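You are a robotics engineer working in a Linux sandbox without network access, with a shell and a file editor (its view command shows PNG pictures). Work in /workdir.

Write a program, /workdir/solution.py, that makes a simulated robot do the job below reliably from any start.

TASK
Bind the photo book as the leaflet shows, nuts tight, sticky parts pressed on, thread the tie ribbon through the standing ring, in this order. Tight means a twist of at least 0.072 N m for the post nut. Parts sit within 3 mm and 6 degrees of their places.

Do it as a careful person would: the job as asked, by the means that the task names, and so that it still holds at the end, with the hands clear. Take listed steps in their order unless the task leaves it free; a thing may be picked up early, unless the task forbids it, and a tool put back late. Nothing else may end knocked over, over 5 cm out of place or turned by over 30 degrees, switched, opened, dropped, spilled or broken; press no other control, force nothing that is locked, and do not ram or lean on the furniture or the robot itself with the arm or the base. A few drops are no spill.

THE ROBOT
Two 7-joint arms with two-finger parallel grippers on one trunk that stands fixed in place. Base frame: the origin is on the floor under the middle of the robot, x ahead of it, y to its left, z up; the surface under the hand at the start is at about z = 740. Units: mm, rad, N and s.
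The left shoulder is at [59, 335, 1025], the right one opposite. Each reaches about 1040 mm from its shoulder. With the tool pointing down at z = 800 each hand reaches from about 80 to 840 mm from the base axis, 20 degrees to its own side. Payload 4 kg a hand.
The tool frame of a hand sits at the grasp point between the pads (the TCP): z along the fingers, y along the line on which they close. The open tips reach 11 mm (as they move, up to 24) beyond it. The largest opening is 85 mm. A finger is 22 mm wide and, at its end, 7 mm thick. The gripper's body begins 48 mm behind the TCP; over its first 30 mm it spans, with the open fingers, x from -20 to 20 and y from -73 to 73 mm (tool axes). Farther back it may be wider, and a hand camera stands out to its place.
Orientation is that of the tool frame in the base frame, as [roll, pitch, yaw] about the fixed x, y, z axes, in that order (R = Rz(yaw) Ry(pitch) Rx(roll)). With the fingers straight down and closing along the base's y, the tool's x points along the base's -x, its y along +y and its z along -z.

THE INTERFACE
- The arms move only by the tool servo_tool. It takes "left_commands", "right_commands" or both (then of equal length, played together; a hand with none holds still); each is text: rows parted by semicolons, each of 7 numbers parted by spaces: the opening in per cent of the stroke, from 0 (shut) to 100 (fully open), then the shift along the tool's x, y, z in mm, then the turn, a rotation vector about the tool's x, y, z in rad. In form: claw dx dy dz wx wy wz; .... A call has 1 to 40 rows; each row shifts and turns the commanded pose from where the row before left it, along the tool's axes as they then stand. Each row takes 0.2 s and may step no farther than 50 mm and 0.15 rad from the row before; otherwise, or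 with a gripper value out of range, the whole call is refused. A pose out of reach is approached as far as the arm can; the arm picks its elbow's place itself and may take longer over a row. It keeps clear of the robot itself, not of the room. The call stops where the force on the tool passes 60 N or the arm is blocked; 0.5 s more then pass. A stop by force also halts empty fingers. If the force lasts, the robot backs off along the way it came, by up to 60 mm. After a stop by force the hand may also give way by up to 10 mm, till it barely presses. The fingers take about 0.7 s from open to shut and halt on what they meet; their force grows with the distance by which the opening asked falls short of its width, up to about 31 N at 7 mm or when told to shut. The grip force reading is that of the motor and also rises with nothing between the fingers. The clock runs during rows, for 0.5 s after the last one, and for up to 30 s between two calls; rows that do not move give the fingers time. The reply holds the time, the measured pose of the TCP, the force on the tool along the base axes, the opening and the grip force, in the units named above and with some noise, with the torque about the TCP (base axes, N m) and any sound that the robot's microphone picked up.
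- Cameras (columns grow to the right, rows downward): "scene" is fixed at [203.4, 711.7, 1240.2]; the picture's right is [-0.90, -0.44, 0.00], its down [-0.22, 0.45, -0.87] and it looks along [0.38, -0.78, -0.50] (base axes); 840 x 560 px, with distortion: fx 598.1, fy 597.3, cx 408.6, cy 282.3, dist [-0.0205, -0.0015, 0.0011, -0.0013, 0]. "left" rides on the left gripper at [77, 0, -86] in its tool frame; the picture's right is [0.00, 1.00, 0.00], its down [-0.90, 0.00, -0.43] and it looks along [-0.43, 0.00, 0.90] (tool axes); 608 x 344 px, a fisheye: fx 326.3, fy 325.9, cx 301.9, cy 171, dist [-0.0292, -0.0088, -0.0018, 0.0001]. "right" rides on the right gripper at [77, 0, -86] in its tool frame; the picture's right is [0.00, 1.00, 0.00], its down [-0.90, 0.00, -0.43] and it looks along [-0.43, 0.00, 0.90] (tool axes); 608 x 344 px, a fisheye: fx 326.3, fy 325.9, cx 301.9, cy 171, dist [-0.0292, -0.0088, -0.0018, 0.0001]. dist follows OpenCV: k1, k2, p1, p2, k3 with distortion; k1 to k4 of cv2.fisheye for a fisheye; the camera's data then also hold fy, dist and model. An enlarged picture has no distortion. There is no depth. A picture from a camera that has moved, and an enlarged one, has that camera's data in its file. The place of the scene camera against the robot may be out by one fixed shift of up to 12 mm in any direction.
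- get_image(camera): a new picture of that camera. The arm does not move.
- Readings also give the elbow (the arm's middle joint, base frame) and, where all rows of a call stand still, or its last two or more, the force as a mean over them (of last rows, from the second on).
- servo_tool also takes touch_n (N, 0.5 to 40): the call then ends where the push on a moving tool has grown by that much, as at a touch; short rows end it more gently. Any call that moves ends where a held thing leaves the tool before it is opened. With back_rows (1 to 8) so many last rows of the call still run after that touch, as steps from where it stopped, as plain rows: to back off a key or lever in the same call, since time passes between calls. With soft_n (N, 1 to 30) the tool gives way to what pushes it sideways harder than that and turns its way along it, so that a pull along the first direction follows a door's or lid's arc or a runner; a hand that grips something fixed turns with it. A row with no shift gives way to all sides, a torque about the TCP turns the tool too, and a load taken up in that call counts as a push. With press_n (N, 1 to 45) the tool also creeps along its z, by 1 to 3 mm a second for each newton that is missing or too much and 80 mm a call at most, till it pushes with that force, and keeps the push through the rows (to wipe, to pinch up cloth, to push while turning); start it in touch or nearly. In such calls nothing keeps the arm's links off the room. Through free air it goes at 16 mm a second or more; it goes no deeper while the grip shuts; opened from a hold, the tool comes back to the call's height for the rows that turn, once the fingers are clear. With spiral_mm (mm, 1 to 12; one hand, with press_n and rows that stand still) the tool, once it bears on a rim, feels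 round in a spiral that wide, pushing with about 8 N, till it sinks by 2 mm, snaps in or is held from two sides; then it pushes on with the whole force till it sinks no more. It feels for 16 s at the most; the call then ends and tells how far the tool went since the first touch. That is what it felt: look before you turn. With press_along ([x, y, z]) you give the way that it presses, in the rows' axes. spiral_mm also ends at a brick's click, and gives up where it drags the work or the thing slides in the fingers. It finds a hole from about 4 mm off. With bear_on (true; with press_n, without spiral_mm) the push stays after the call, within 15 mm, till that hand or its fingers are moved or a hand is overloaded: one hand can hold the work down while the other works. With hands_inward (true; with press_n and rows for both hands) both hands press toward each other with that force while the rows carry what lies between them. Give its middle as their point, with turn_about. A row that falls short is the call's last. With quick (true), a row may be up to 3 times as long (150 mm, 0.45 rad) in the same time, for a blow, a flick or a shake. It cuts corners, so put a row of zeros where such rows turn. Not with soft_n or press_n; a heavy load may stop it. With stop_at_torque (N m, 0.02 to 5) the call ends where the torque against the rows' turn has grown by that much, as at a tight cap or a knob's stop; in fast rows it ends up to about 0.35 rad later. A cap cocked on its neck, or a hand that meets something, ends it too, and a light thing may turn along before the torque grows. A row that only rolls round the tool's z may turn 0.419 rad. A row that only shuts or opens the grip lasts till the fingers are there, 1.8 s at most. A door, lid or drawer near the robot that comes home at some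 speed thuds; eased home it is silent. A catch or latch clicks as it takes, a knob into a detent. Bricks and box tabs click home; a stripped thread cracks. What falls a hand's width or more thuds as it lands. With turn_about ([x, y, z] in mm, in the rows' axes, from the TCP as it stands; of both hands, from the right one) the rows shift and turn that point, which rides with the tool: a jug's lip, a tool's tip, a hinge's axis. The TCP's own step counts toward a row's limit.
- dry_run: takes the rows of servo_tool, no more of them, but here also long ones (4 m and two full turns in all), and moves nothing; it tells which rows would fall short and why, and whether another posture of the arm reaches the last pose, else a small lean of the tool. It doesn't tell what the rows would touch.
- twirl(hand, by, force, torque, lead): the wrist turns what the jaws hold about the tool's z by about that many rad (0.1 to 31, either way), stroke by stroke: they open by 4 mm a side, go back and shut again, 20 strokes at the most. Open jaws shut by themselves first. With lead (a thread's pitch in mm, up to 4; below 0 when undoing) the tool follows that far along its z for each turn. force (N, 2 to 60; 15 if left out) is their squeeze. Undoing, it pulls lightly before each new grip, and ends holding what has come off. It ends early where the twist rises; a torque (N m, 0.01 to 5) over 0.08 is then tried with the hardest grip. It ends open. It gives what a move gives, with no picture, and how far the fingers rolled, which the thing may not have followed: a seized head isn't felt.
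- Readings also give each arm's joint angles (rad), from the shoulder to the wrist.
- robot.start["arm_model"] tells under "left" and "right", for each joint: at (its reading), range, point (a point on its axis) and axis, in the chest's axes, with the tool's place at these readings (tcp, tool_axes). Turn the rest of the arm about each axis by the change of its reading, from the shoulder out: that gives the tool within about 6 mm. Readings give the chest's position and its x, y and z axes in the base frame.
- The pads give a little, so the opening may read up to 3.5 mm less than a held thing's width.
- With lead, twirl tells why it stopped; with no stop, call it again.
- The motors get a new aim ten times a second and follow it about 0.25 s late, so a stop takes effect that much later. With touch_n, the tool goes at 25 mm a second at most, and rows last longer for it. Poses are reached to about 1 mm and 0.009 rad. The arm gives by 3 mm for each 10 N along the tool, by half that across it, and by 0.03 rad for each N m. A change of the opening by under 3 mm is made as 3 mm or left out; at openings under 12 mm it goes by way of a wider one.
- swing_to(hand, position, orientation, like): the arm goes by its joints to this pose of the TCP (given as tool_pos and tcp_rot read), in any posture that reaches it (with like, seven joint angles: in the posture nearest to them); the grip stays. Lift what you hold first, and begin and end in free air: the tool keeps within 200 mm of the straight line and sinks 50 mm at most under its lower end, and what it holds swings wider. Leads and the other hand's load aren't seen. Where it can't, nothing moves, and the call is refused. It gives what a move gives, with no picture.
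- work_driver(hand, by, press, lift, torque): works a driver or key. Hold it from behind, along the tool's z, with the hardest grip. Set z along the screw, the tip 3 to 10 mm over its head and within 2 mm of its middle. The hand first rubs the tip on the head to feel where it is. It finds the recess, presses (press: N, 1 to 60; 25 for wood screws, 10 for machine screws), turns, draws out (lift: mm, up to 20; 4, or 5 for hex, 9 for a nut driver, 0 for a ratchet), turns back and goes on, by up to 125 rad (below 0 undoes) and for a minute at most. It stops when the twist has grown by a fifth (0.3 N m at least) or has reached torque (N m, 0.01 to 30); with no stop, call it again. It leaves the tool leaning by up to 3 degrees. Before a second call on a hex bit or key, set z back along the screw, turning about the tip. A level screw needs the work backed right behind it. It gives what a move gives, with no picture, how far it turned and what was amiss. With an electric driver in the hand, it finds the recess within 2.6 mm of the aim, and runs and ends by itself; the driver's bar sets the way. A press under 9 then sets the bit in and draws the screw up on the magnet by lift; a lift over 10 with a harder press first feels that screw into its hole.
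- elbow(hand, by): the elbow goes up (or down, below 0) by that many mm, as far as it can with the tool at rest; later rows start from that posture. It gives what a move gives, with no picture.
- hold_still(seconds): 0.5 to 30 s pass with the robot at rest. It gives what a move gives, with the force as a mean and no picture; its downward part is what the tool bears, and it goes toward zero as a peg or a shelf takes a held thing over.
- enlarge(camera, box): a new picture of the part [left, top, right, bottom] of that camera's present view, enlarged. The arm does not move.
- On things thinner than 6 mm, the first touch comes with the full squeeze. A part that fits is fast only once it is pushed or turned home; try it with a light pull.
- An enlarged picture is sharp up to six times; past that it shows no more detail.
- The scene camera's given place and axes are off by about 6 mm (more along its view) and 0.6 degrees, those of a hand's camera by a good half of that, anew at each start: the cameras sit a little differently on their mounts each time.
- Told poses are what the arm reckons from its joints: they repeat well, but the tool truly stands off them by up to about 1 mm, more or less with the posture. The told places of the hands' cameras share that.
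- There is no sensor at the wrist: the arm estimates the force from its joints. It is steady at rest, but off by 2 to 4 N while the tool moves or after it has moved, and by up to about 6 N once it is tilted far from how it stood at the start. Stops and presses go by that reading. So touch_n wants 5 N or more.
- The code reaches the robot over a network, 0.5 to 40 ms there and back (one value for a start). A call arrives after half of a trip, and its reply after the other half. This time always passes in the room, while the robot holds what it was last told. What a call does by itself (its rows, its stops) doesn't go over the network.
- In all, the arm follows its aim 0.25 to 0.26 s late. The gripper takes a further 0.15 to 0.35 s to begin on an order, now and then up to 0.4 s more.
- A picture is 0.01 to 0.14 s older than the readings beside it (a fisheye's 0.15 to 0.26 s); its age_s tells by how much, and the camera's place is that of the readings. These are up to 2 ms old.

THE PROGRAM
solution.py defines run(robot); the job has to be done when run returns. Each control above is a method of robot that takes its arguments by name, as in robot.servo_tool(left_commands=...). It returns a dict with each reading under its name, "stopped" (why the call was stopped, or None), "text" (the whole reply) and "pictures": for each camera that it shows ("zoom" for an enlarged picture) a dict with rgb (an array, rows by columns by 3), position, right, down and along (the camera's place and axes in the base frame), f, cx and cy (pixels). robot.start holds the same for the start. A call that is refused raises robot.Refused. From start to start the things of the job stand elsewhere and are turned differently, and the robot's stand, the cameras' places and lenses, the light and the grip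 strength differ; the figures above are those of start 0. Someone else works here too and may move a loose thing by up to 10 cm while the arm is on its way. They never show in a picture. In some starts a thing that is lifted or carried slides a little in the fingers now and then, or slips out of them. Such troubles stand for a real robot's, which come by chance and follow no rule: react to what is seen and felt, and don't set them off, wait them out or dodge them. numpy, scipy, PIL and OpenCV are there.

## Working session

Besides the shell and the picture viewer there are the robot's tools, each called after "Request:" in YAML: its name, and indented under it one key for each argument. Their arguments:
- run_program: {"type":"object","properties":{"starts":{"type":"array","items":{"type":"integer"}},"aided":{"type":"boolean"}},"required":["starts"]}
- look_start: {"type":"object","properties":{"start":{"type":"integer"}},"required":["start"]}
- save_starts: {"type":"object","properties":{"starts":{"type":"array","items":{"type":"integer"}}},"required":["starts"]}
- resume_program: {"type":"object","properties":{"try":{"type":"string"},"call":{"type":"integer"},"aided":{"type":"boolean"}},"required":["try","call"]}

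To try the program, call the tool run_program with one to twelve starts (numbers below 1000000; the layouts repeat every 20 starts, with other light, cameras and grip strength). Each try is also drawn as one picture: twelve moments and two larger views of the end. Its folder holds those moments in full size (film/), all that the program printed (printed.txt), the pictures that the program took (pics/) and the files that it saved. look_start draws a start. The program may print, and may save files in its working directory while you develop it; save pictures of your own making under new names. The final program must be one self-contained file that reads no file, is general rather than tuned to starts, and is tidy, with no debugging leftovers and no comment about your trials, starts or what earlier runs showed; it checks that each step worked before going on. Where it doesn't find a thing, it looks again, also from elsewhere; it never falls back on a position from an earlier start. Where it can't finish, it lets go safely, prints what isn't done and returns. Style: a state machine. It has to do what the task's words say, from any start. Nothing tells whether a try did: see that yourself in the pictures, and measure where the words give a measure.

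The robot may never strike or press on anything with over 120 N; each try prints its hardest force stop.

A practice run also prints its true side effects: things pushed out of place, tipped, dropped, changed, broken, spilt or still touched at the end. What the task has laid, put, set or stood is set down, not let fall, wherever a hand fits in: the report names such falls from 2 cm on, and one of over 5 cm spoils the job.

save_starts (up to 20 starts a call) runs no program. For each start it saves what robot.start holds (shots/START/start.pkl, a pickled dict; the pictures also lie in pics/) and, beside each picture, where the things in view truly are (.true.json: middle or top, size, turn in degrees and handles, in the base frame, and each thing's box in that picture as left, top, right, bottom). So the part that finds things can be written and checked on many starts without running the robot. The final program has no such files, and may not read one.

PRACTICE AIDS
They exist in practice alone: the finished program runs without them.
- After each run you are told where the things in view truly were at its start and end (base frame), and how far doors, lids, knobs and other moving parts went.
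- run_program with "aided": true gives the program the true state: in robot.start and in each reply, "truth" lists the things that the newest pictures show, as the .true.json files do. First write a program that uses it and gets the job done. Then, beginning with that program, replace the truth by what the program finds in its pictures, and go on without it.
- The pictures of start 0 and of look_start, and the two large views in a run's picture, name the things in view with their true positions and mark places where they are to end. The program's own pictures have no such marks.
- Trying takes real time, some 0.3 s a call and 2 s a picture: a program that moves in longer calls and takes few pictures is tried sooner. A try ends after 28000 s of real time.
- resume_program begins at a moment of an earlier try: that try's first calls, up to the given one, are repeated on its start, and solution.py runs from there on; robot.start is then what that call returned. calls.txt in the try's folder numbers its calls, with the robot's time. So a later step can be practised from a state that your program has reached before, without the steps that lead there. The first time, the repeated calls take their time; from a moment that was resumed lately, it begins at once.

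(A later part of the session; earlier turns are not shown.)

```bash
cd /workdir; cat src/e_hand.py src/d_parts.py
```

```text
# ---------------------------------------------------------------- handling the parts

HOVER = 35.0
SLANT = math.atan2(0.90, 0.43)
LEANS = np.radians([0, 8, -8, 14, -14, 20, -20, 25, -25])
STEEPEST_LEAN = math.radians(65)
HOOP_WIDTH = 18.0
SWING_SAG = 55.0
PEELING_ANGLES = np.radians(np.arange(2.5, 46, 2.5))
LAYING_GAP = 1.5


class Sighting(NamedTuple):
    """A part, its measured pose, and the views that show it."""

    part: Part
    pose: np.ndarray
    views: list

    @property
    def lies_free(self):
        """Whether there is room under the part's edges: on its stand, or for a tag's head, out of the jig."""
        return on_rack(self.pose) or (self.part in (GREEN_TAG, WHITE_TAG) and self.pose[2, 3] > JIG_HEIGHT - 4)


class Grip(NamedTuple):
    """The tool's pose in a part's frame, the width that the jaws meet there, and the room they leave.

    A grip with a drawback is used only where that spares as much hindrance.
    """

    pose: np.ndarray
    width: float
    play: float = 14.0
    drawback: float = 0.0


def upending_grip(pose, height, closing, width, side=1):
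    """A grip from above on a tilted thing, from which a lean about the closing line stands it up."""
    down = -unit(UP - closing * (UP @ closing))
    toward_top = np.cross(closing, down)
    slant = toward_top @ pose[:3, 2]
    way = np.sign(slant) if abs(slant) > 0.25 else side
    tips = apply(pose, (0, 0, height)) + 7 * slant * toward_top + (4 + 2 * abs(slant)) * down
    tool = pose_of(np.c_[way * toward_top, way * closing, down], tips) @ shift(0, 0, -tip_reach(width))
    return Grip(inverse(pose) @ tool, width, 10)


def upending_grips(part, pose):
    """The ways to take a nut or the ring, however it lies."""
    width = part.holds[0].width
    if part is RING:
        ways = [(pose[:3, 1], width)] if abs(pose[2, 1]) < 0.45 else []
        ways += [(pose[:3, 0], HOOP_WIDTH)] if abs(pose[2, 0]) < 0.45 else []
        return [upending_grip(pose, HOOP_HEIGHT, closing, across, side)
                for closing, across in ways or [(pose[:3, 1], width)] for side in (1, -1)]
    if abs(pose[2, 2]) < 0.97:
        return [upending_grip(pose, NUT_HEIGHT / 2, unit(np.cross(UP, pose[:3, 2])), width)]
    grips = [upending_grip(pose, NUT_HEIGHT / 2, closing, width) for closing in around(24)]
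    return [Grip(grip.pose @ shift(aside, 0, -higher), width, grip.play, 0.04 * abs(aside) + 0.1 * higher)
            for grip in grips for aside in (0, 5, -5) for higher in (0, 4)]


def hindrances(sighting, grips, missed):
    """For each grip, how much stands in the way of the fingers; below 1 means next to nothing."""
    if len(sighting.views) < 2:
        return np.zeros(len(grips))
    part, pose, views = sighting
    points = brinks(views, place(pose), part.radius + 20, np.arange(pose[2, 3] - 12, pose[2, 3] + 50))
    points = points[apply(inverse(pose), points)[:, 2] > 1.2] if tilt(pose) < 0.6 else points
    scores = []
    for grip in grips:
        tips = pose @ grip.pose @ shift(0, 0, tip_reach(grip.width))
        x, y, z = apply(inverse(tips), points).T
        outer = (grip.width + grip.play) / 2 + 7.5 + 0.55 * np.maximum(-z - 12, 0)
        beside = np.maximum(abs(x) - 11, abs(y) - outer)[(z < -1) & (abs(y) > grip.width / 2 + 2.5)]
        sides = grip.width / 2 + np.array([4, 8, 12])
        soles = apply(tips, lattice(span(9, 3), np.r_[-sides, sides]))
        covered = min(1 - view.share(WOOD, soles) - view.share(GREY, soles) for view in views)
        tried = sum(gap(place(tool), place(tips)) < 10 and abs(tool[:3, 1] @ tips[:3, 1]) > 0.88 for tool in missed)
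        scores.append((np.sum(beside < 0) + 0.05 * np.sum(beside < 5)) / 25 + 2 * covered + 3 * tried + grip.drawback)
    return np.array(scores)


def peeling_way(sighting):
    """The level way to the side on which a part shows under one that sticks to it, or None.

    The ring sticks to whatever it stands on, and the green tag to whatever lies flat on it.
    """
    part, pose, views = sighting

    def showing(points, *tints):
        return np.mean([sum(view.sample(apply(pose, points)[None], view.mask(tint))[0] for tint in tints) for view in views], 0)

    if part is BACK_COVER and views and tilt(pose) < 0.18:
        rim = lattice(span(64, 1), span(38, 1))
        green = rim[showing(rim, GREEN) > 0.6]
        if len(green) > 30 and pose[2, 3] > BOARD + 4:
            return unit(pose[:3, 0] * (1, 1, 0)) * np.sign(green[:, 0].mean())
    if part is RING and views and pose[2, 3] > RACK + 1 and tilt(pose) < 0.15:
        rim = np.concatenate([radius * around(48) for radius in (20, 24, 28, 32)])
        card = rim[showing(rim, WOOD, GREY) < 0.3]
        if len(card) > 10:
            along = np.linalg.svd(card)[2][0]
            return unit(pose[:3, :3] @ along * (1, 1, 0)) * math.copysign(1, along @ card.mean(0))
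    return None


class Hand(Arm):
    """An arm that measures parts from close by, takes them and puts them down."""

    def __init__(self, link, side):
        super().__init__(link, side)
        self.part = self.hold = self.source = self.overview = None
        self.held_width, self.missed = 0.0, []

    def look_round(self, point, radius):
        """Views of a point from three sides."""
        return [self.watch(point, radius, max(225, 2.8 * radius), self.sign * yaw, SLANT) for yaw in np.radians([220, 10, 115])]

    def look_down(self, point, radius, distance=200):
        return self.watch(point, radius, distance, self.sign * math.pi / 2)

    def inspect(self, part, guess, thorough=False):
        """Measures a part that seems to lie at a pose; None if it is not there."""
        if part.body is None:
            view = self.look_down(part.middle(guess), part.radius)
            guess = nearest_spot(part, view, guess)
            if guess is None:
                return None
            pose, share = fit_edges([view], part.edges, guess, LYING_AT_ANY_HEIGHT, (4, 2, 1, 1))
            if share > 0.87 and on_rack(pose) and not thorough:
                return Sighting(part, pose, [view])
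        views = self.look_round(part.middle(guess), part.radius + 25)
        pose = part.measure(part, views, guess)
        return None if pose is None else Sighting(part, pose, views)

    def suits(self, *poses):
        return all(self.chain.reach(pose) <= EASY_REACH + 5 and self.can_work(pose) for pose in poses)

    def level_grip(self, sighting, hold, goal, yaws):
        """A grip that takes a part to a goal, leaning no more than the reach asks for, or None."""
        x, y, z = hold.point
        for lean, yaw in itertools.product(LEANS, yaws):
            lowest = 11 * abs(math.sin(lean)) - (RACK - BOARD - 0.8 if sighting.lies_free else 1)
            grip = pinch((x, y, max(z, lowest)), hold.yaw + yaw, hold.width, lean)
            if self.suits(sighting.pose @ grip, goal @ grip):
                return Grip(grip, hold.width)
        return None

    def within_reach(self, sighting, grip, most=0.11):
        """A grip, tilted if the part lies too near the shoulder or too far from it."""
        tool = self.eased(sighting.pose @ grip.pose, sighting.part.middle(sighting.pose), most)
        return grip._replace(pose=inverse(sighting.pose) @ tool)

    def shallow_grip(self, sighting, hold, goal, yaws):
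        """A grip for a part that leaves the finger tips no room to lean in, or None."""
        for yaw in yaws:
            grip = self.within_reach(sighting, Grip(pinch(hold.point, hold.yaw + yaw, hold.width), hold.width))
            if self.can_work(sighting.pose @ grip.pose) and self.can_work(self.eased(goal @ grip.pose, place(goal))):
                return grip
        return None

    def take(self, sighting, grip):
        """Closes the jaws on a part, if it still lies where it was seen, and lifts it."""
        part, pose, _ = sighting
        way = peeling_way(sighting)
        self.opening = grip.width + grip.play
        self.travel(pose @ grip.pose @ shift(0, 0, -HOVER))
        self.wait()
        pose = confirm(part, self.look(part.middle(pose), part.radius + 5), pose)
        if pose is None:
            raise Trouble(f"the {part.name} has moved")
        self.close_on(part, pose, grip)
        if way is None:
            self.move(raised(self.pose, HOVER), pace=8)
        else:
            self.peel(pose, way)
        self.check_hold()

    def close_on(self, part, pose, grip):
        target = pose @ grip.pose
        self.missed.append(target)
        if not self.go(target @ shift(0, 0, 6 - HOVER), target, pace=3, touch_n=7):
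            if np.linalg.norm(place(self.pose) - place(target)) > 2:
                raise Trouble(f"the fingers meet something beside the {part.name}")
            self.go(self.pose @ shift(0, 0, -0.5))
        self.jaws(grip.width - part.squeeze)
        if not -min(3, 0.5 * grip.width) < self.width - grip.width < 1.8:
            raise Trouble(f"the jaws have not closed on the {part.name}")
        self.part, self.hold, self.source, self.held_width = part, inverse(self.pose) @ pose, self.pose, self.width
        self.missed.clear()

    def peel(self, pose, way):
        """Tilts the held part up about its edge, which parts it from what sticks under it, and lifts it."""
        start, corners = self.pose, apply(pose, self.part.body)
        pivot = place(pose) + way * ((corners - place(pose)) @ way).max()
        self.go(*(swung(start, pivot, angle * np.cross(UP, way)) for angle in PEELING_ANGLES), pace=3, touch_n=8)
        self.go(raised(self.pose, HOVER), pace=5)
        self.move(raised(start, HOVER + 10), pace=10)

    def holds(self):
        return self.part is not None and abs(self.width - self.held_width) < min(1.5, 0.5 * self.held_width)

    def check_hold(self):
        if not self.holds():
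            raise Trouble(f"the {self.part.name} has slipped from the fingers")

    def aim_for(self, goal):
        """The tool pose that brings the held part to a pose."""
        return goal @ inverse(self.hold)

    def carry(self, target):
        """Takes the held part to a tool pose, no higher than it has to go."""
        height = max(self.pose[2, 3], target[2, 3])
        if np.linalg.norm(rotation_between(self.pose, target)) < 0.6:
            self.move(self.overhead(self.pose, height), self.overhead(target, height), target, pace=20)
        else:
            self.travel(target, height + SWING_SAG)
        self.wait()
        self.check_hold()

    def regauge(self, view=None):
        """Measures how the part sits between the fingers now."""
        part, guess = self.part, self.pose @ self.hold
        view = view or self.look(apply(guess, (0, 0, part.thickness)), part.radius)
        slid = clearest([view], part.edges, variations(guess, x=span(6, 0.5)))
        fits = [fit_edges([view], part.edges, start, BETWEEN_PADS, (2, 1, 1)) for start in (guess, slid)]
        pose, share = fits[1] if fits[1][1] > fits[0][1] + 0.15 else fits[0]
        if share < 0.4:
            raise Trouble(f"the {part.name} has shifted in the fingers")
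        self.hold = inverse(self.pose) @ pose

    def approach(self, target, heights):
        """Comes down over a pose in steps, each of which improves the aim."""
        for height in heights:
            self.move(raised(target, height), pace=10)

    def lower(self, target, force=6):
        """Goes down slowly, and tells whether it got there without touching anything."""
        return self.go(target, pace=1, touch_n=force)

    def withdraw(self):
        self.move(raised(self.pose, 20), self.overhead(self.pose, self.pose[2, 3] + HOVER + 10, UTMOST_REACH), pace=10)

    def release(self, by=10):
        self.jaws(max(self.width + by, 16))
        self.part = None
        self.withdraw()

    def set_down(self, target):
        """Lowers the held part until it bears, near a tool pose, and lets go."""
        self.carry(raised(target, 20))
        self.move(raised(target, 5), pace=5)
        self.lower(raised(target, -4), 5)
        self.release()

    def lay_loosely(self, goal):
        """Brings the held sticky part to just over its place, so that it settles flat when the jaws open."""
        target = self.eased(self.aim_for(goal), place(goal), reach=UTMOST_REACH - 6)
        self.approach(target, (12, 9, 7, 5))
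        self.check_hold()
        self.lower(raised(target, LAYING_GAP), 5)

    def stand_up(self, spot):
        """Sets the held nut or ring down on its foot."""
        targets = [self.aim_for(spot @ turn(0, 0, yaw)) for yaw in span(math.pi, math.pi / 6)[1:]]
        for target in sorted(targets, key=lambda pose: (0.2 * pose[:3, 0] + pose[:3, 2]) @ spot[:3, 0]):
            excess = np.linalg.norm(lean_of(target)) - STEEPEST_LEAN
            if excess > 0:
                target = raised(swung(target, self.part.middle(spot), excess * unit(lean_of(target))), 3)
            if self.suits(target):
                return self.set_down(target)
        raise Trouble(f"the {self.side} arm cannot stand the {self.part.name} up")

    def push(self, force):
        """Comes down on what lies just below, and presses on it without dragging it along."""
        self.wait(3)
        idle = self.reading("force")[2]
        if self.lower(raised(self.pose, -14), 5):
            raise Trouble("there is nothing to press on")
        spot = place(self.pose)
        inward = unit((self.chain.shoulder - spot) * (1, 1, 0))
        steps = []
        while len(steps) < 14 and self.reading("force")[2] - idle < force:
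            steps.append(self.pose[:3, :3].T @ ((spot - place(self.pose)) * (0.7, 0.7, 0) + 0.6 * inward - 2.5 * UP))
            if self.play([[*steps[-1], 0, 0, 0]] + [[0] * 6] * 2)["stopped"]:
                raise Trouble("the press was stopped")
        self.wait(10)
        pressed = self.reading("force")[2] - idle > 0.8 * force
        self.play([[*-step, 0, 0, 0] for step in reversed(steps)] + [[0] * 6])
        self.forget_aim()
        if not pressed:
            raise Trouble("the press has not built up")

    def press(self, point, yaw, force=22):
        """Presses on a point with the shut finger tips."""
        target = self.eased(pinch(point, yaw, 0), point, 0.3)
        self.opening = 0
        self.travel(raised(target, HOVER))
        self.approach(target, (8, 6, 4.5))
        self.push(force)
        self.withdraw()

    def let_go(self):
        """Puts back what the hand holds, opens it and takes it up out of the way."""
        if self.holds():
            self.go(raised(self.pose, HOVER), pace=8)
            self.set_down(self.source)
        else:
            self.part = None
            self.jaws(min(self.width, self.opening) + 8)
            self.go(raised(self.pose, HOVER), pace=8)


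# ---------------------------------------------------------------- the parts

# A part's origin is the middle of its underside. Its x runs along the book from the posts to the
# tags. The jig's origin is that of the back cover lying in it.

BOARD = 746.0
RACK = 754.0
JIG_HEIGHT = 790.0
JIG_FLOOR = -38.0
JIG_BASE = shift(0, -40, JIG_FLOOR)
JIG_SIZE = (190, 210)
POSTS = np.array([(-44, 19, 0), (-44, -19, 0)], float)
POST_TOP = 38.0
HOOP_HEIGHT = 12.0
NUT_HEIGHT = 11.0

GREY = Tint((-0.05, 0.05), (-0.04, 0.04), 0.3)
WOOD = Tint((0.05, 0.7), (-0.46, -0.11))
BRASS = Tint((-0.1, 0.8), (-9.0, -0.21), yellow=0.19)
PINK = Tint((-0.14, 0.5), (0.045, 0.24), 0.45)
PALE = Tint((-0.2, 0.55), (0.025, 0.3), 0.6)
CREAM = Tint((-0.18, 0.09), (-0.13, 0.12), 0.55)
RED = Tint((0.55, 9.0), (-0.1, 0.5))
GREEN = Tint((-0.6, -0.12), (-0.4, -0.1), 0.3)
BLUE = Tint((-0.5, -0.08), (0.1, 0.6))
YELLOW = Tint((-0.3, 0.16), (-9.0, -0.33))
PURPLE = Tint((-0.04, 0.5), (0.24, 9.0))
ORANGE = Tint((0.12, 0.7), (-0.5, -0.2))
TEAL = Tint((-9.0, -0.35), (-0.2, 0.2))


def holes_at(x, z):
    return np.concatenate([circle((x, y, z), HOLE_RADIUS, inward=True) for y in POSTS[:, 1]])


def page_edges():
    """The outline of a page; beside the photo it must not be taken for the photo's own."""
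    edges = np.r_[rectangle(108, 58, 2, 2), holes_at(-44, 2)]
    edges[edges[:, 0] > -32, 10] = 1.0
    return edges


def heart_corners():
    lobe = [(7.5 + 7.5 * math.cos(a), 5.5 + 7.5 * math.sin(a)) for a in np.radians(np.arange(-45, 166, 15))]
    return [(0, -13)] + lobe + [(-x, y) for x, y in reversed(lobe)]


def post_edges(posts, lowest):
    """The edges of posts from a height up, as seen from an eye."""
    heights = np.arange(max(lowest, POST_TOP - 16), POST_TOP - 1.4, 1.0)
    tips = [circle(post + POST_TOP * UP, 1.5, room=1.3) for post in posts]
    return lambda eye: np.concatenate(tips + [cylinder_sides(eye, post, 2.5, heights) for post in posts])


JIG_EDGES = rectangle(*JIG_SIZE, JIG_FLOOR - 1, 11, 4, (0, -40))
TAG_EDGES = np.r_[polygon([(35, 11), (26, 20), (-35, 20), (-35, -20), (26, -20), (35, -11)], 1.5, 1.5),
                  circle((24, 0, 1.8), 7, inward=True)]
GREEN_TAG_EDGES = np.r_[TAG_EDGES[TAG_EDGES[:, 0] > 9], rectangle(39.4, 36, 1.5, 0, middle=(-13.3, 0))]
GREEN_TAG_HEAD = np.r_[polygon([(35, 11), (26, 20), (7, 20), (7, -20), (26, -20), (35, -11)], 1.5, 1.5),
                       circle((24, 0, 1.8), 7, inward=True)]
COVER_EDGES = rectangle(108, 58, 3, 3)
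NUT_EDGES = np.r_[circle((0, 0, NUT_HEIGHT), 2.8, inward=True), circle((0, 0, NUT_HEIGHT), 6.7, room=1.2)]
HOOP = around(24)[:, [0, 2, 1]] * 8 + HOOP_HEIGHT * UP
HOOP_SPOKES = unit(HOOP - HOOP_HEIGHT * UP)
HOOP_EDGES = np.concatenate([edge_rows(HOOP + out * HOOP_SPOKES + (0, side, 0), unit(out * HOOP_SPOKES + (0, side, 0)), UP)
                             for out in (-1, 1) for side in (-1.2, 1.2)])

COVER_BODY = lattice((-54, 54), (-29, 29), (2, 3))
RING_BODY = lattice((-10.8, 10.8), (-10.8, 10.8), (0.1, 2.9))
NUT_BODY = np.concatenate([around(20) * radius + z * UP for radius, z in ((5.8, 0), (7.6, 3.6), (7.6, 10.3), (6.7, 11))])


class Hold(NamedTuple):
    """Where on a part the finger tips meet, the jaws' yaw there, and the width between them."""

    point: tuple
    width: float
    yaw: float = 0.0


@dataclasses.dataclass(frozen=True, eq=False)
class Part:
    """What a part looks like and how it is taken.

    spot yields rough poses from any view, and measure gives an exact one from three views, or None.
    The first hold is the one that the part is put in place by. A part with a body has been tipped
    out, and may lie any way up.
    """

    name: str
    tint: Tint
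    spot: Callable
    measure: Callable
    radius: float
    thickness: float
    holds: list
    squeeze: float = 5.0
    edges: np.ndarray = None
    outline: np.ndarray = None
    body: np.ndarray = None
    holes: float = 0.0
    pattern: float = 4.0

    def middle(self, pose):
        return apply(pose, (0, 0, self.thickness / 2))


def spot_jig(view):
    """Where a wide view shows a wooden plate of the size of the jig's base, or None."""
    for patch in patches(view, solid(view, WOOD, 4, 8), JIG_HEIGHT + JIG_FLOOR, 25000, 46000):
        middle, sides, angle = cv2.minAreaRect(patch[:, :2].astype(np.float32))
        if abs(min(sides) - 190) < 14 and abs(max(sides) - 210) < 14:
            yaw = math.radians(angle + (90 if sides[0] > sides[1] else 0))
            return level(*middle, JIG_HEIGHT + JIG_FLOOR, wrap(yaw + math.pi / 2, math.pi) - math.pi / 2) @ inverse(JIG_BASE)
    return None


def shows_sheet(part, view, pose):
    """Whether a sheet's own colour shows between its holes, or else in its middle."""
    return view.share(part.tint, apply(pose, lattice(part.holes + span(6, 2), span(10, 2), part.thickness))) > 0.55


def spot_sheets(part, view, z):
    holes = find_holes(view, level(*view.middle[:2], z + part.thickness), view.radius)
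    for a, b in hole_pairs(holes, 3.5):
        across = holes[b] - holes[a]
        middle = view.eye + ((holes[a] + holes[b]) / 2 - view.eye) * HOLE_SPACING / np.linalg.norm(across)
        yaw = wrap(math.atan2(across[1], across[0]), math.pi) - math.pi / 2
        poses = np.array([level(*middle, way) @ shift(-part.holes, 0, -part.thickness) for way in (yaw, yaw + math.pi)])
        pose = clearest([view], part.edges, poses, 1.5) if part.holes else poses[0]
        if shows_sheet(part, view, pose):
            yield pose


def spot_shapes(part, view, z):
    mask = solid(view, part.tint, part.pattern, 4)
    outline = (part.edges if part.outline is None else part.outline)[::2]
    size, middle = np.ptp(outline[:, :2], axis=0), shift(*outline[:, :2].mean(0), 0)
    outline, slack = np.c_[apply(inverse(middle), outline[:, :3]), outline[:, 3:]], span(size.max() / 4, size.max() / 32)
    for patch in patches(view, mask, z + part.thickness, 0.3 * size.prod(), 1.6 * size.prod()):
        poses = variations(level(*patch.mean(0)[:2], z), x=slack, y=slack, yaw=span(math.pi, 0.12))
        pose, score = best_cover(view, mask, outline, poses, 2.5)
        if score > 0.3:
            poses = variations(pose, x=span(6, 1), y=span(5, 1), yaw=np.r_[span(0.12, 0.03), math.pi + span(0.12, 0.03)])
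            yield clearest([view], part.edges[::2], poses @ inverse(middle), 1.0)


def spot_brass(part, view, z):
    for patch in patches(view, solid(view, BRASS, 4, 4.5), z, 90, 900):
        extent = 2 * cv2.minEnclosingCircle(patch[:, :2].astype(np.float32))[1]
        if part is NUT or extent > 20:
            yield level(*patch.mean(0) - part.thickness / 2 * UP)


def nearest_spot(part, view, guess):
    return min(part.spot(part, view, guess[2, 3]), key=lambda pose: gap(place(pose), place(guess)), default=None)


def on_rack(pose):
    return abs(pose[2, 3] - RACK) < 2 and tilt(pose) < 0.05


def measure_flat(part, views, guess):
    spots = [(view, nearest_spot(part, view, guess)) for view in views]
    spots = [(view, pose) for view, pose in spots if pose is not None and gap(place(pose), place(guess)) < 22]
    if not spots:
        return None
    middle = crossing([(view, apply(pose, (0, 0, part.thickness))) for view, pose in spots])
    poses = np.concatenate([variations(level(*middle, heading(pose)), x=span(2, 2), y=span(2, 2), z=span(3, 3),
                                       roll=span(0.72, 0.12), pitch=span(0.4, 0.1)) for _, pose in spots])
    pose = clearest(views, part.edges[::3], poses @ shift(0, 0, -part.thickness), 1.5)
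    pose, share = fit_edges(views, part.edges, pose, ANY_WAY, (4, 3, 2, 1, 1))
    return pose if share > 0.55 else None


def blob_middle(views, tint, near, within):
    """The point at which the views' rays through the nearest blob of a tint meet."""
    sights = []
    for view in views:
        blobs = [patch.mean(0) for patch in patches(view, solid(view, tint, 4, 4.5), near[2], 70)]
        blob = min(blobs, key=lambda middle: gap(middle, near), default=None)
        if blob is not None and gap(blob, near) < within:
            sights.append((view, blob))
    return crossing(sights) if len(sights) > 1 else None


def measure_cover(part, views, guess):
    guess = nearest_spot(part, views[0], guess)
    if guess is None:
        return None
    pose, _ = fit_body(views, part.tint, part.body, variations(guess, z=span(10, 5), roll=span(0.2, 0.2), pitch=span(0.2, 0.2)), 3)
    pose, share = fit_edges(views, part.edges, pose, ANY_WAY, (3, 2, 1, 1))
    posts = lattice(POSTS[0, 0], POSTS[:, 1], np.arange(8, 36, 2))
    ways = [pose, pose @ turn(0, 0, math.pi)]
    shown = [np.mean([view.share(BRASS, apply(way, posts)) for view in views]) for way in ways]
    return ways[np.argmax(shown)] if share > 0.5 and max(shown) > 0.4 else None


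def tumbled(middle, height, spins):
    """Poses in which a thing may lie with its middle, at a height above its foot, near a point."""
    slants = [(0, 0)] + [(yaw, slant) for yaw in span(math.pi, math.pi / 6)[1:] for slant in (0.4, 0.8, 1.2, 1.6)]
    return [level(*middle + offset, yaw) @ turn(slant, 0, 0) @ level(0, 0, -height, spin)
            for yaw, slant in slants for spin in spins for offset in (np.zeros(3), *(2.5 * around(4)))]


def upright_nut(views, guess):
    """The pose of a nut that stands on its collar near a pose, going by its top face, or None."""
    pose = clearest(views, NUT_EDGES, variations(levelled(guess), x=span(2, 0.5), y=span(2, 0.5), z=span(6, 1)))
    pose, share = fit_edges(views, NUT_EDGES, pose, leeway(2, 2, 2, 0, 0, 0), (1.2, 1, 1))
    return pose if share > 0.6 else None


def measure_nut(part, views, guess):
    middle = blob_middle(views, BRASS, part.middle(guess), 20)
    if middle is None:
        return None
    pose, share = fit_body(views, BRASS, part.body, tumbled(middle, 6.5, [0]))
    standing = upright_nut(views, level(*middle - 6.5 * UP)) if share < 0.8 or abs(pose[2, 2]) > 0.95 else None
    return standing if standing is not None else pose if share > 0.6 else None


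def measure_ring(part, views, guess):
    middle = blob_middle(views, BRASS, place(guess), 20)
    if middle is None:
        return None
    pose, share = fit_body(views, BRASS, part.body, tumbled(middle, 1.5, span(0.6, 0.3)), 12)
    ways = [pose @ shift(0, 0, 1.5) @ turn(flip, 0, 0) @ level(0, 0, -1.5, spin)
            for flip in (0, math.pi) for spin in (0, math.pi / 2)]
    ways = np.array([way for way in ways if apply(way, HOOP)[:, 2].min() > TABLE - 2] or ways)
    return clearest(views, HOOP_EDGES, ways, 1.0) if share > 0.5 else None


def confirm(part, view, pose):
    """The pose of a measured part as one more view shows it, or None if it is no longer there."""
    if part.tint is BRASS:
        misses = outline_misses(view, distance_outside(view, BRASS), part.body, pose[None])
        return pose if np.mean(abs(misses) < 1.2) > 0.3 else None
    pose, share = fit_edges([view], part.edges, pose, LYING, (3, 2, 1, 1))
    return pose if share > 0.45 else None


def measure_posts(view, book, posts, lowest):
    """The pose of the book, going by what shows of its posts above a height, or None."""
    edges = post_edges(posts, lowest)
    pose = clearest([view], edges, variations(book, x=span(4, 0.4), y=span(4, 0.4)))
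    pose, share = fit_edges([view], edges, pose, leeway(3, 3, 0, 0, 0, len(posts) - 1), (1.2, 1.2, 1.2))
    return pose if share > 0.35 else None


def measure_tag_head(view, guess):
    """The pose of the green tag, going by the head that stands out from the book, or None."""
    edges = TAG_EDGES[TAG_EDGES[:, 0] > 13]
    pose = clearest([view], edges, variations(guess, x=span(10, 1), y=span(5, 1), yaw=span(0.15, 0.03)), 0.7)
    pose, share = fit_edges([view], edges, pose, LYING, (2, 1, 1))
    return pose if share > 0.55 else None


def holds_across(width, z, *places):
    return [Hold((x, 0, z), width) for x in places]


def page(name, tint):
    return Part(f"{name} page", tint, spot_sheets, measure_flat, 70, 2, holds_across(58, -2.5, -40, -15, 15, 42),
                edges=page_edges(), holes=-44)


QUARTER = math.pi / 2
PAGES = [page("blue", BLUE), page("yellow", YELLOW), page("purple", PURPLE), page("orange", ORANGE), page("teal", TEAL)]
SPACER = Part("spacer", CREAM, spot_sheets, measure_flat, 45, 3,
              holds_across(58, -2, 0) + [Hold((0, y, -2), 20, QUARTER) for y in (0, 22, -22)],
              edges=np.r_[rectangle(20, 58, 3, 3), holes_at(0, 3)])
FRONT_COVER = Part("front cover", PINK, spot_sheets, measure_flat, 70, 3, holds_across(58, -2, -40, -15, 15, 42),
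                   edges=np.r_[COVER_EDGES, holes_at(-44, 3)], holes=-44)
BACK_COVER = Part("back cover", PINK, spot_shapes, measure_cover, 70, 3, holds_across(42.5, 16, -44), 8,
                  COVER_EDGES, body=COVER_BODY)
GREEN_TAG = Part("green tag", GREEN, spot_shapes, measure_flat, 55, 1.5, holds_across(40, -4, 28, 0, -26), 4,
                 GREEN_TAG_EDGES, GREEN_TAG_HEAD)
WHITE_TAG = Part("white tag", PALE, spot_shapes, measure_flat, 55, 1.5, holds_across(40, -4, 23, 0, -26), 4,
                 TAG_EDGES, pattern=14)
HEART = Part("heart", RED, spot_shapes, measure_flat, 30, 4, [Hold((0, 0, -0.2), 26), Hold((0, 5, -0.2), 30, QUARTER)], 4,
             polygon(heart_corners(), 4, 4, 1))
RING = Part("standing ring", BRASS, spot_brass, measure_ring, 30, 3, holds_across(2.1, 4, 0), body=RING_BODY)
NUT = Part("nut", BRASS, spot_brass, measure_nut, 22, NUT_HEIGHT, holds_across(15, 2, 0), edges=NUT_EDGES, body=NUT_BODY)
```

```bash
cd /workdir; grep "^==" runs/055_start117/out.txt; grep "^==" runs/053_start22/out.txt
```

```text
== 0 FIND_JIG call 0 t 0.0 pic 0 laid 0 fail 0 00:25:51
== 1 CALIBRATE call 6 t 11.2 pic 1 laid 0 fail 0 00:25:58
== 2 PARK_COVER call 66 t 99.0 pic 14 laid 0 fail 0 00:26:56
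== 3 PARK_RING call 102 t 170.6 pic 20 laid 0 fail 0 00:27:48
== 4 PARK_NUT call 151 t 270.9 pic 28 laid 0 fail 0 00:28:47
== 5 PARK_NUT call 200 t 374.1 pic 36 laid 0 fail 0 00:29:45
== 6 GREEN_TAG call 249 t 477.4 pic 44 laid 0 fail 0 00:30:45
== 7 BACK_COVER call 284 t 525.4 pic 50 laid 0 fail 0 00:31:20
== 8 PRESS_COVER call 310 t 557.1 pic 54 laid 0 fail 0 00:31:42
== 9 SHEET call 340 t 600.1 pic 56 laid 0 fail 0 00:32:27
== 10 SHEET call 371 t 640.9 pic 61 laid 1 fail 0 00:33:15
== 11 SHEET call 401 t 681.5 pic 65 laid 2 fail 0 00:38:10
== 12 SHEET call 432 t 727.6 pic 69 laid 3 fail 0 00:40:09
== 13 SHEET call 462 t 769.3 pic 73 laid 4 fail 0 00:42:02
== 14 SHEET call 492 t 811.2 pic 77 laid 5 fail 0 00:43:42
== 15 SHEET call 522 t 852.4 pic 81 laid 6 fail 0 00:45:10
== 16 SHEET call 553 t 895.9 pic 85 laid 7 fail 0 00:46:44
== 17 SHEET call 583 t 937.5 pic 89 laid 8 fail 0 00:48:06
== 18 SHEET call 613 t 979.9 pic 93 laid 9 fail 0 00:49:28
== 19 SHEET call 644 t 1023.3 pic 97 laid 10 fail 0 00:50:42
== 20 SQUARE call 674 t 1066.3 pic 101 laid 11 fail 0 00:52:02
== 21 SET_NUT call 689 t 1083.8 pic 102 laid 11 fail 0 00:52:41
== 22 TIGHTEN_NUT call 705 t 1106.0 pic 104 laid 11 fail 0 00:53:24
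== 23 SET_NUT call 730 t 1343.4 pic 107 laid 11 fail 0 01:03:07
== 24 TIGHTEN_NUT call 745 t 1364.1 pic 109 laid 11 fail 0 01:03:48
== 0 FIND_JIG call 0 t 0.0 pic 0 laid 0 fail 0 18:46:03
== 1 CALIBRATE call 6 t 10.8 pic 1 laid 0 fail 0 18:46:11
== 2 PARK_COVER call 66 t 97.6 pic 14 laid 0 fail 0 18:47:23
== 3 PARK_RING call 102 t 170.8 pic 20 laid 0 fail 0 18:48:24
== 4 PARK_NUT call 154 t 287.0 pic 28 laid 0 fail 0 18:49:52
== 5 PARK_NUT call 203 t 390.0 pic 36 laid 0 fail 0 18:51:09
== 6 GREEN_TAG call 257 t 515.8 pic 44 laid 0 fail 0 18:52:35
== 7 BACK_COVER call 292 t 561.1 pic 50 laid 0 fail 0 18:53:15
== 8 PRESS_COVER call 318 t 592.3 pic 54 laid 0 fail 0 18:53:41
== 9 SHEET call 348 t 634.9 pic 56 laid 0 fail 0 18:54:19
== 10 SHEET call 379 t 674.7 pic 61 laid 1 fail 0 18:54:52
== 11 SHEET call 409 t 716.3 pic 65 laid 2 fail 0 18:55:28
== 12 SHEET call 440 t 760.9 pic 69 laid 3 fail 0 18:56:04
== 13 SHEET call 471 t 806.2 pic 73 laid 4 fail 0 18:56:45
== 14 SHEET call 501 t 847.9 pic 77 laid 5 fail 0 18:57:19
== 15 SHEET call 532 t 891.8 pic 81 laid 6 fail 0 18:57:58
== 16 SHEET call 563 t 934.1 pic 85 laid 7 fail 0 18:58:38
== 17 SHEET call 594 t 977.8 pic 89 laid 8 fail 0 18:59:18
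== 18 SHEET call 624 t 1018.8 pic 93 laid 9 fail 0 18:59:54
== 19 SHEET call 655 t 1062.7 pic 97 laid 10 fail 0 19:00:35
== 20 SQUARE call 685 t 1103.5 pic 101 laid 11 fail 0 19:01:15
== 21 SET_NUT call 703 t 1130.3 pic 102 laid 11 fail 0 19:01:39
== 22 TIGHTEN_NUT call 722 t 1160.8 pic 104 laid 11 fail 0 19:02:08
== 23 SET_NUT call 747 t 1397.4 pic 107 laid 11 fail 0 19:07:58
== 24 TIGHTEN_NUT call 762 t 1417.6 pic 109 laid 11 fail 0 19:08:18
== 25 HEART call 787 t 1651.2 pic 112 laid 11 fail 0 19:13:19
== 26 WHITE_TAG call 842 t 1728.8 pic 117 laid 11 fail 0 19:14:36
== 27 RING call 908 t 1835.7 pic 125 laid 11 fail 0 19:37:03
== 28 RIBBON call 953 t 1915.3 pic 129 laid 11 fail 0 19:48:30
```

```bash
cd /workdir; for d in runs/055_*; do echo "$d $(grep '^==' $d/out.txt | awk '{printf "%s:%s ", $2, substr($NF,4,5)}')"; done; nproc; uptime; cat src/b_robot.py
```

```text
runs/055_start101 0:25:29 1:25:35 2:26:34 3:27:38 4:28:46 5:29:51 6:30:53 7:31:32 8:32:03 9:32:47 10:37:41 11:40:01 12:42:04 13:44:06 14:46:06 
runs/055_start103 0:25:30 1:25:35 2:26:33 3:27:37 4:28:40 5:29:12 6:30:10 7:30:45 8:31:40 9:32:28 10:33:21 11:37:58 12:39:48 13:41:39 14:43:06 15:44:42 16:46:16 17:46:55 18:49:30 19:50:41 20:52:02 21:53:20 22:53:52 23:55:52 24:57:23 25:58:22 26:58:34 27:00:59 
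runs/055_start106 0:26:16 1:26:24 2:27:26 3:28:23 4:29:34 5:30:35 6:31:53 7:32:40 8:37:52 9:39:22 10:41:14 11:42:56 12:44:54 13:46:21 14:47:30 15:49:04 16:50:12 17:51:28 18:52:44 19:53:55 20:54:59 21:55:39 22:56:44 23:07:00 24:07:41 
runs/055_start108 0:25:49 1:25:57 2:26:55 3:27:56 4:29:01 5:29:36 6:30:07 7:30:38 8:31:10 9:31:43 
runs/055_start110 0:25:48 1:25:55 2:26:53 3:27:55 4:28:20 5:29:26 6:30:39 7:31:15 8:31:47 9:32:27 10:33:18 11:38:26 12:40:10 13:41:56 14:43:30 15:45:07 16:46:39 17:48:03 18:49:20 19:50:33 20:51:52 21:52:36 22:52:49 23:54:35 24:56:20 25:58:34 26:00:16 
runs/055_start111 0:26:16 1:26:24 2:27:31 3:28:19 4:29:29 5:30:44 6:31:47 7:32:35 8:36:11 9:38:41 10:39:36 11:42:36 12:44:15 13:45:40 14:47:08 15:48:33 16:49:47 17:50:56 18:52:13 19:53:31 20:54:41 21:55:56 22:56:52 23:57:48 24:09:34 25:10:17 
runs/055_start112 0:26:11 1:26:18 2:27:18 3:28:08 4:29:11 5:30:10 6:30:48 7:31:22 8:32:59 9:38:41 10:40:37 11:41:58 12:43:38 13:45:05 14:46:27 15:47:54 16:49:09 17:50:19 18:51:24 19:52:48 20:53:55 21:54:56 22:56:06 23:56:59 24:57:55 25:08:19 26:09:13 
runs/055_start114 0:26:14 1:26:21 2:27:29 3:28:20 4:29:31 5:30:30 6:31:30 7:32:24 8:33:14 9:38:08 10:40:12 11:41:57 12:43:32 13:45:04 14:46:31 15:48:03 16:49:30 17:50:43 18:52:53 19:54:05 20:55:57 21:56:59 22:57:57 23:08:20 24:09:08 
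runs/055_start115 0:25:30 1:25:36 2:26:34 3:27:40 4:28:52 5:29:54 6:30:28 7:31:01 8:31:33 9:32:05 10:38:13 11:40:21 12:43:40 13:45:30 14:48:20 15:51:34 
runs/055_start116 0:25:29 1:25:39 2:26:38 3:27:38 4:28:51 5:29:53 6:30:54 7:31:32 8:31:58 9:37:54 10:39:37 11:41:40 12:42:22 13:45:16 14:46:57 15:49:35 16:51:54 17:54:11 18:56:15 
runs/055_start117 0:25:51 1:25:58 2:26:56 3:27:48 4:28:47 5:29:45 6:30:45 7:31:20 8:31:42 9:32:27 10:33:15 11:38:10 12:40:09 13:42:02 14:43:42 15:45:10 16:46:44 17:48:06 18:49:28 19:50:42 20:52:02 21:52:41 22:53:24 23:03:07 24:03:48 
runs/055_start118 0:25:50 1:25:58 2:27:10 3:28:05 4:29:15 5:29:46 6:31:00 7:32:23 8:33:17 9:39:03 10:40:35 11:42:25 12:44:14 13:45:36 14:47:05 15:48:32 16:49:50 17:50:55 18:52:17 19:53:28 20:54:37 21:55:46 22:56:37 23:57:44 24:07:35 25:08:23 
2
 01:20:46 up 20:29,  0 users,  load average: 0.11, 0.06, 0.09
# ---------------------------------------------------------------- arms and cameras

FINGERS_DOWN = turn(0, math.pi, 0)
CAMERA = shift(77, 0, -86) @ turn(0, -math.atan2(0.43, 0.90), 0) @ turn(0, 0, math.pi / 2)
FISHEYE_SIZE = np.array([608, 344])
FISHEYE_FOCUS = 326.0
FULL_OPENING = 85.0
UPPER_ARM, FOREARM, WRIST_BEHIND_TOOL = 420.8, 314.3, 310.0
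LEAST_REACH, EASY_REACH, UTMOST_REACH = 260.0, 715.0, 728.0
JOINT_MARGINS = np.array([[0.15] * 7, [-0.12, -0.12, -0.12, -0.04, -0.12, -0.12, -0.12]])
TRAVEL_HEIGHT = 920.0
WALL_CLEARANCE = 85.0


class Trouble(Exception):
    """A step has not worked."""


class OutOfSight(Trouble):
    """The arm cannot bring its camera to bear on a place."""


def tip_reach(width):
    """How far the finger tips reach beyond the tool's origin at an opening."""
    return math.sqrt(57.15 ** 2 - (width / 2 - 5.87) ** 2) - 32.84


def pinch(point, yaw, width, lean=0.0):
    """The tool pose with a point midway between the finger tips.

    At yaw 0 the jaws close along y and the camera is on the -x side. A lean turns the tool about
    the closing line, and a positive one lifts the camera.
    """
    return level(*point, yaw) @ FINGERS_DOWN @ turn(0, lean, 0) @ shift(0, 0, -tip_reach(width))


def lean_of(tool):
    """The rotation vector that makes the fingers of a tool pose point straight down."""
    axis = np.cross(tool[:3, 2], -UP)
    return axis * (math.pi - tilt(tool)) / (np.linalg.norm(axis) + 1e-9)


def plumb(tool):
    return swung(tool, place(tool), lean_of(tool))


def chroma(rgb):
    """The logarithms of red over green and of blue over green, which shade and exposure leave alone."""
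    logs = np.log(rgb + 8)
    return logs[..., [0, 2]] - logs[..., [1]]


class Tint(NamedTuple):
    """A range of chroma, counted from that of the grey table, with the least light and yellowness."""

    red: tuple
    blue: tuple
    light: float = 0.0
    yellow: float = -9.0


class View:
    """An enlarged picture of a hand camera, with the means to relate it to the room."""

    def __init__(self, picture, arm, middle, radius):
        self.rgb = picture["rgb"].astype(np.float32)
        self.middle, self.radius = np.array(middle), radius
        self.centre = np.array([picture["cx"], picture["cy"]])
        self.told_focus = picture["f"]
        left, _, right = np.linalg.svd(np.array([picture["right"], picture["down"], picture["along"]]).T)
        self.told = pose_of(left @ right, picture["position"])
        self.arm, self.masks = arm, {}

    @property
    def pose(self):
        return self.told @ self.arm.mount

    @property
    def focus(self):
        return self.told_focus * self.arm.zoom

    @property
    def eye(self):
        return place(self.pose)

    def tints(self):
        smooth = cv2.GaussianBlur(self.rgb, (0, 0), 1.0)
        shades, light = chroma(smooth), smooth[..., 1] / np.percentile(smooth[::8, ::8, 1], 90)
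        return np.dstack([shades, light, -shades.sum(2)]).astype(np.float32)

    def mask(self, tint):
        if tint not in self.masks:
            low, high = np.array([tint.red, tint.blue]).T + self.arm.grey
            least = np.r_[low, tint.light, tint.yellow - self.arm.grey.sum()]
            self.masks[tint] = cv2.inRange(self.tints, least, np.r_[high, 99, 99]).astype(np.float32) / 255
        return self.masks[tint]

    def share(self, tint, points):
        """How many of the points show in a tint."""
        return self.sample(points[None], self.mask(tint)).mean()

    def project(self, points):
        local = apply(inverse(self.pose), points)
        return local[..., :2] / np.maximum(local[..., 2:], 1.0) * self.focus + self.centre

    def shows(self, points, margin=2):
        pixels = self.project(points)
        return ((pixels > margin) & (pixels < np.array(self.rgb.shape[1::-1]) - margin)).all(-1)

    def sample(self, points, layer=None):
        """The picture's colours, or the values of a layer of its size, at a grid of points."""
        pixels = self.project(points).astype(np.float32)
        return cv2.remap(self.rgb if layer is None else layer, pixels[..., 0], pixels[..., 1], cv2.INTER_LINEAR)

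    def rays(self, pixels):
        flat = (np.asarray(pixels, float) - self.centre) / self.focus
        return unit(np.concatenate([flat, np.ones_like(flat[..., :1])], -1)) @ self.pose[:3, :3].T

    def on_plane(self, pixels, z):
        rays = self.rays(pixels)
        return self.eye + rays * ((z - self.eye[2]) / rays[..., 2:])


class Chain:
    """The joints of an arm."""

    def __init__(self, model, chest):
        self.at, self.axes = np.array(model["at"]), np.array(model["axis"])
        self.points = np.array(model["point"]) + chest
        self.home = pose_of(np.array(model["tool_axes"]).T, np.array(model["tcp"]) + chest)
        self.limits = np.array(model["range"]).T + JOINT_MARGINS
        self.shoulder = self.points[1]

    def forward(self, angles):
        """The tool's pose and the places of the joints."""
        pose, joints = np.eye(4), []
        for point, axis, angle in zip(self.points, self.axes, angles - self.at):
            axes = cv2.Rodrigues(axis * angle)[0]
            pose = pose @ pose_of(axes, point - axes @ point)
            joints.append(apply(pose, point))
        return pose @ self.home, np.array(joints)

    def reach(self, pose):
        """How far the wrist is from the shoulder."""
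        return np.linalg.norm(apply(pose, (0, 0, -WRIST_BEHIND_TOOL)) - self.shoulder)

    def solve(self, target):
        """Joint angles for a tool pose, with the elbow as high as it can be, or None."""
        def misses(angles):
            pose, excess = self.forward(angles)[0], angles - np.clip(angles, *self.limits)
            return np.r_[angles[2], place(pose) - place(target), 100 * (pose - target)[:3, :3].ravel(), 100 * excess]

        wrist = apply(target, (0, 0, -WRIST_BEHIND_TOOL)) - self.shoulder
        bearing = math.atan2(wrist[1], wrist[0]) * self.axes[0, 2]
        bend = math.acos(np.clip((wrist @ wrist - UPPER_ARM ** 2 - FOREARM ** 2) / (2 * UPPER_ARM * FOREARM), -1, 0.98))
        lift = math.acos(unit(wrist)[2]) - math.atan2(FOREARM * math.sin(bend), UPPER_ARM + FOREARM * math.cos(bend))
        guesses = [np.array([bearing, lift, 0, bend, twist, 1.0, roll])
                   for twist in (-2.2, -1.1, 0, 1.1, 2.2) for roll in (-2.4, -0.8, 0.8, 2.4)]
        for guess in sorted(guesses, key=lambda angles: np.linalg.norm(misses(angles)))[:3]:
            found = optimize.least_squares(misses, guess, method="lm", max_nfev=200, ftol=1e-4, x_scale=1.0)
            if np.linalg.norm(found.fun[1:]) < 0.5 and abs(found.x[2]) < 0.9:
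                return found.x
        return None


class Link:
    """The robot together with its latest readings."""

    def __init__(self, robot):
        self.robot, self.readings = robot, robot.start

    def call(self, control, **arguments):
        try:
            reply = getattr(self.robot, control)(**arguments)
        except self.robot.Refused as refusal:
            raise Trouble(f"{control} was refused: {refusal}") from refusal
        if "left_tool_pos" in reply:
            self.readings = reply
        return reply


class Arm:
    """One arm with its gripper and its camera."""

    def __init__(self, link, side):
        self.link, self.side = link, side
        self.sign = 1 if side == "left" else -1
        self.opening = FULL_OPENING
        self.mount, self.zoom, self.grey = np.eye(4), 1.0, np.zeros(2)
        self.aim, self.averaged = None, 0
        self.chain = Chain(link.readings["arm_model"][side], link.readings["chest position"])
        self.wall = -math.inf

    def reading(self, name):
        return self.link.readings[f"{self.side}_{name}"]

    @property
    def pose(self):
        return pose_of(Rotation.from_euler("xyz", self.reading("tcp_rot")).as_matrix(), self.reading("tool_pos"))

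    @property
    def width(self):
        return self.reading("gripper_width")

    def posture(self, pose):
        """Joint angles for a tool pose that keep the arm off the wall on the right, or None."""
        angles = self.chain.solve(pose) if self.chain.reach(pose) < UPPER_ARM + FOREARM else None
        if angles is None or self.chain.forward(angles)[1][:, 1].min() < self.wall + WALL_CLEARANCE:
            return None
        return angles

    def overhead(self, pose, height=TRAVEL_HEIGHT, reach=EASY_REACH):
        """A pose raised to a height, and drawn toward the shoulder if it is hard to reach there."""
        pose = raised(pose, max(0, height - pose[2, 3]))
        inward = unit((self.chain.shoulder - place(pose)) * (1, 1, 0))
        while self.chain.reach(pose) > reach:
            pose = shift(*(3 * inward)) @ pose
        return pose

    def eased(self, pose, pivot, most=0.11, reach=EASY_REACH):
        """A pose tilted about a point toward the shoulder or away, if it is too far or too near as it is."""
        axis = unit(np.cross(UP, self.chain.shoulder - pivot)) * np.sign(self.chain.reach(pose) - LEAST_REACH)
        choices = [swung(pose, pivot, angle * axis) for angle in np.linspace(0, most, 12)]
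        return next((choice for choice in choices if LEAST_REACH <= self.chain.reach(choice) <= reach), choices[-1])

    def can_work(self, *poses):
        """Whether the arm can come down to the first of the poses and take up all of them."""
        return all(self.posture(pose) is not None for pose in (*poses, self.overhead(poses[0])))

    def rows(self, targets, pace, swivel=0.14):
        """Rows that lead from the pose now aimed at straight through the targets."""
        rows, start = [], self.pose if self.aim is None else self.aim
        for target in targets:
            step, rotation = place(target) - place(start), start[:3, :3].T @ rotation_between(start, target)
            count = max(1, math.ceil(max(np.linalg.norm(step) / pace, np.linalg.norm(rotation) / swivel)))
            for done in range(count):
                axes = start[:3, :3] @ Rotation.from_rotvec(rotation * done / count).as_matrix()
                rows.append([*(axes.T @ step / count), *(rotation / count)])
            start = target
        return rows

    def commands(self, rows):
        claw = 100 * self.opening / FULL_OPENING
        return {f"{self.side}_commands": ";".join(" ".join(f"{v:.4f}" for v in (claw, *row)) for row in rows)}

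    def play(self, rows, **options):
        for first in range(0, len(rows), 40):
            reply = self.link.call("servo_tool", **self.commands(rows[first:first + 40]), **options)
            if reply["stopped"]:
                break
        return reply

    def go(self, *targets, pace=40.0, **options):
        """Moves through the targets and tells whether it got to the last one without a stop.

        Rows count from the pose that the arm aims at, which it misses by a little each time. So
        that aim is kept track of, and averaged with the readings.
        """
        stopped = self.play(self.rows(targets, pace) + [[0] * 6], **options)["stopped"]
        miss = np.r_[place(self.pose) - place(targets[-1]), rotation_between(targets[-1], self.pose)]
        if stopped or np.linalg.norm(miss[:3]) > 1.5:
            self.forget_aim()
        else:
            self.averaged = min(self.averaged + 1, 10)
            self.aim = shift(*place(targets[-1])) @ nudge(miss / self.averaged) @ pose_of(targets[-1][:3, :3], 0)
        return not stopped

    def forget_aim(self):
        self.aim, self.averaged = None, 0

    def wait(self, rows=2, **options):
        return self.play([[0] * 6] * rows, **options)

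    def move(self, *targets, pace=40.0):
        """Moves through free air."""
        if not self.go(*targets, pace=pace):
            raise Trouble(f"the {self.side} arm was stopped on its way")
        if np.linalg.norm(place(targets[-1]) - place(self.pose)) > 5:
            raise Trouble(f"the {self.side} arm does not reach its goal")

    def swing(self, pose):
        """Takes up the posture for a pose by way of the joints, unless the arm is nearly in it."""
        angles = self.posture(pose)
        if angles is None:
            raise Trouble(f"the {self.side} arm cannot take up a pose")
        change = abs(angles - self.reading("joint angles"))
        if change[2] > 0.3 or change.max() > 1.0 or np.linalg.norm(rotation_between(self.pose, pose)) > 0.6:
            self.forget_aim()
            self.link.call("swing_to", hand=self.side, position=list(place(pose)), like=list(angles),
                           orientation=list(Rotation.from_matrix(pose[:3, :3]).as_euler("xyz")))

    def travel(self, target, height=TRAVEL_HEIGHT):
        """Goes up, swings over to above a pose, and comes down to it."""
        above = self.overhead(target, height)
        if self.pose[2, 3] < height - 5:
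            self.move(self.overhead(self.pose, height))
        try:
            self.swing(above)
        except Trouble:
            for detour in (self.overhead(plumb(self.pose)), self.overhead(plumb(target)), above):
                self.swing(detour)
        self.move(above, target)

    def jaws(self, opening):
        self.opening = float(np.clip(opening, 0, FULL_OPENING))
        self.wait(1)
        self.wait(1)

    def viewpoint(self, point, distance, yaw, slope=math.pi / 2):
        """The tool pose from which the camera looks at a point, down the given slope."""
        return (level(*point, yaw) @ turn(0, slope + math.pi / 2, 0) @ turn(0, 0, math.pi / 2)
                @ shift(0, 0, -distance) @ inverse(CAMERA))

    def watch(self, point, radius, distance, yaw, slope=math.pi / 2):
        """Goes to look at a point with the jaws open, from the nearest side that the arm can get to.

        A view from straight above is tilted only if no other yaw gives one.
        """
        self.opening = FULL_OPENING
        swerves = np.radians([0, 20, -20, 45, -45, 70, -70, 100, -100, 140, -140, 180])
        for most, swerve in itertools.product((0, 0.3) if slope == math.pi / 2 else (0.3,), swerves):
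            pose = self.eased(self.viewpoint(point, distance, yaw + swerve, slope), point, most)
            if self.chain.reach(pose) <= EASY_REACH + 10 and self.can_work(pose):
                self.travel(pose)
                self.wait()
                return self.look(point, radius)
        raise OutOfSight(f"the {self.side} arm finds no place to look from")

    def look(self, point, radius):
        """An enlarged picture of what lies within a radius of a point."""
        local = apply(inverse(self.pose @ CAMERA @ self.mount), point)
        aside = np.linalg.norm(local[:2]) + 1e-9
        middle = FISHEYE_SIZE / 2 + FISHEYE_FOCUS * math.atan2(aside, local[2]) * local[:2] / aside
        half = np.clip(FISHEYE_FOCUS * math.atan2(radius, np.linalg.norm(local)), 45, FISHEYE_SIZE[1] / 2)
        middle = np.clip(middle, half, FISHEYE_SIZE - half)
        box = [int(v) for v in (*(middle - half), *(middle + half))]
        return View(self.link.call("enlarge", camera=self.side, box=box)["pictures"]["zoom"], self, point, radius)
```

```bash
cd /workdir; awk '/^== 4 /,/^== 7 /' runs/055_start108/out.txt | cut -c1-220
```

```text
== 4 PARK_NUT call 157 t 296.5 pic 28 laid 0 fail 0 00:29:01
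    body [29, 30, 31] measure_nut/inspect 1.00 [ 487.7 -230.1  742.2] rpy [  24.7   12.4 -117. ] tilt 28 0.4s
    hind [29, 30, 31] best 0 [0.] 1.5s
    STOP play/go/close_on/take touch [482.0, -229.7, 770.0] [-0.2, 0.9, 1.5]
While laying out the nuts: the fingers meet something beside the nut.
    jaws right t 357.9 00:29:35 [ 482.  -229.7  770. ] F [0.0, 0.8, 0.9] w 32.3 g 0.1
== 5 PARK_NUT call 185 t 359.6 pic 33 laid 0 fail 1 00:29:36
    body [33, 34, 35] measure_nut/inspect 1.00 [ 487.7 -229.9  742.5] rpy [ 22.7 -14.8 -59. ] tilt 27 0.4s
    hind [33, 34, 35] best 0 [3.] 1.1s
    STOP play/go/close_on/take touch [482.2, -229.9, 770.0] [-1.4, 1.4, 1.6]
While laying out the nuts: the fingers meet something beside the nut.
    jaws right t 416.1 00:30:06 [ 482.2 -229.9  770. ] F [-1.2, 1.4, 1.5] w 32.7 g 0.1
== 6 PARK_NUT call 209 t 417.8 pic 37 laid 0 fail 2 00:30:07
    body [37, 38, 39] measure_nut/inspect 0.99 [ 487.7 -230.   742.6] rpy [  25.2   11.2 -114.2] tilt 27 0.3s
    hind [37, 38, 39] best 0 [6.] 1.3s
    STOP play/go/close_on/take touch [481.7, -229.5, 770.1] [0.7, 0.9, -0.5]
While laying out the nuts: the fingers meet something beside the nut.
    jaws right t 474.4 00:30:38 [ 481.7 -229.5  770.1] F [1.0, 1.0, -1.2] w 32.7 g 0.1
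== 7 PARK_NUT call 233 t 476.1 pic 41 laid 0 fail 3 00:30:38
```

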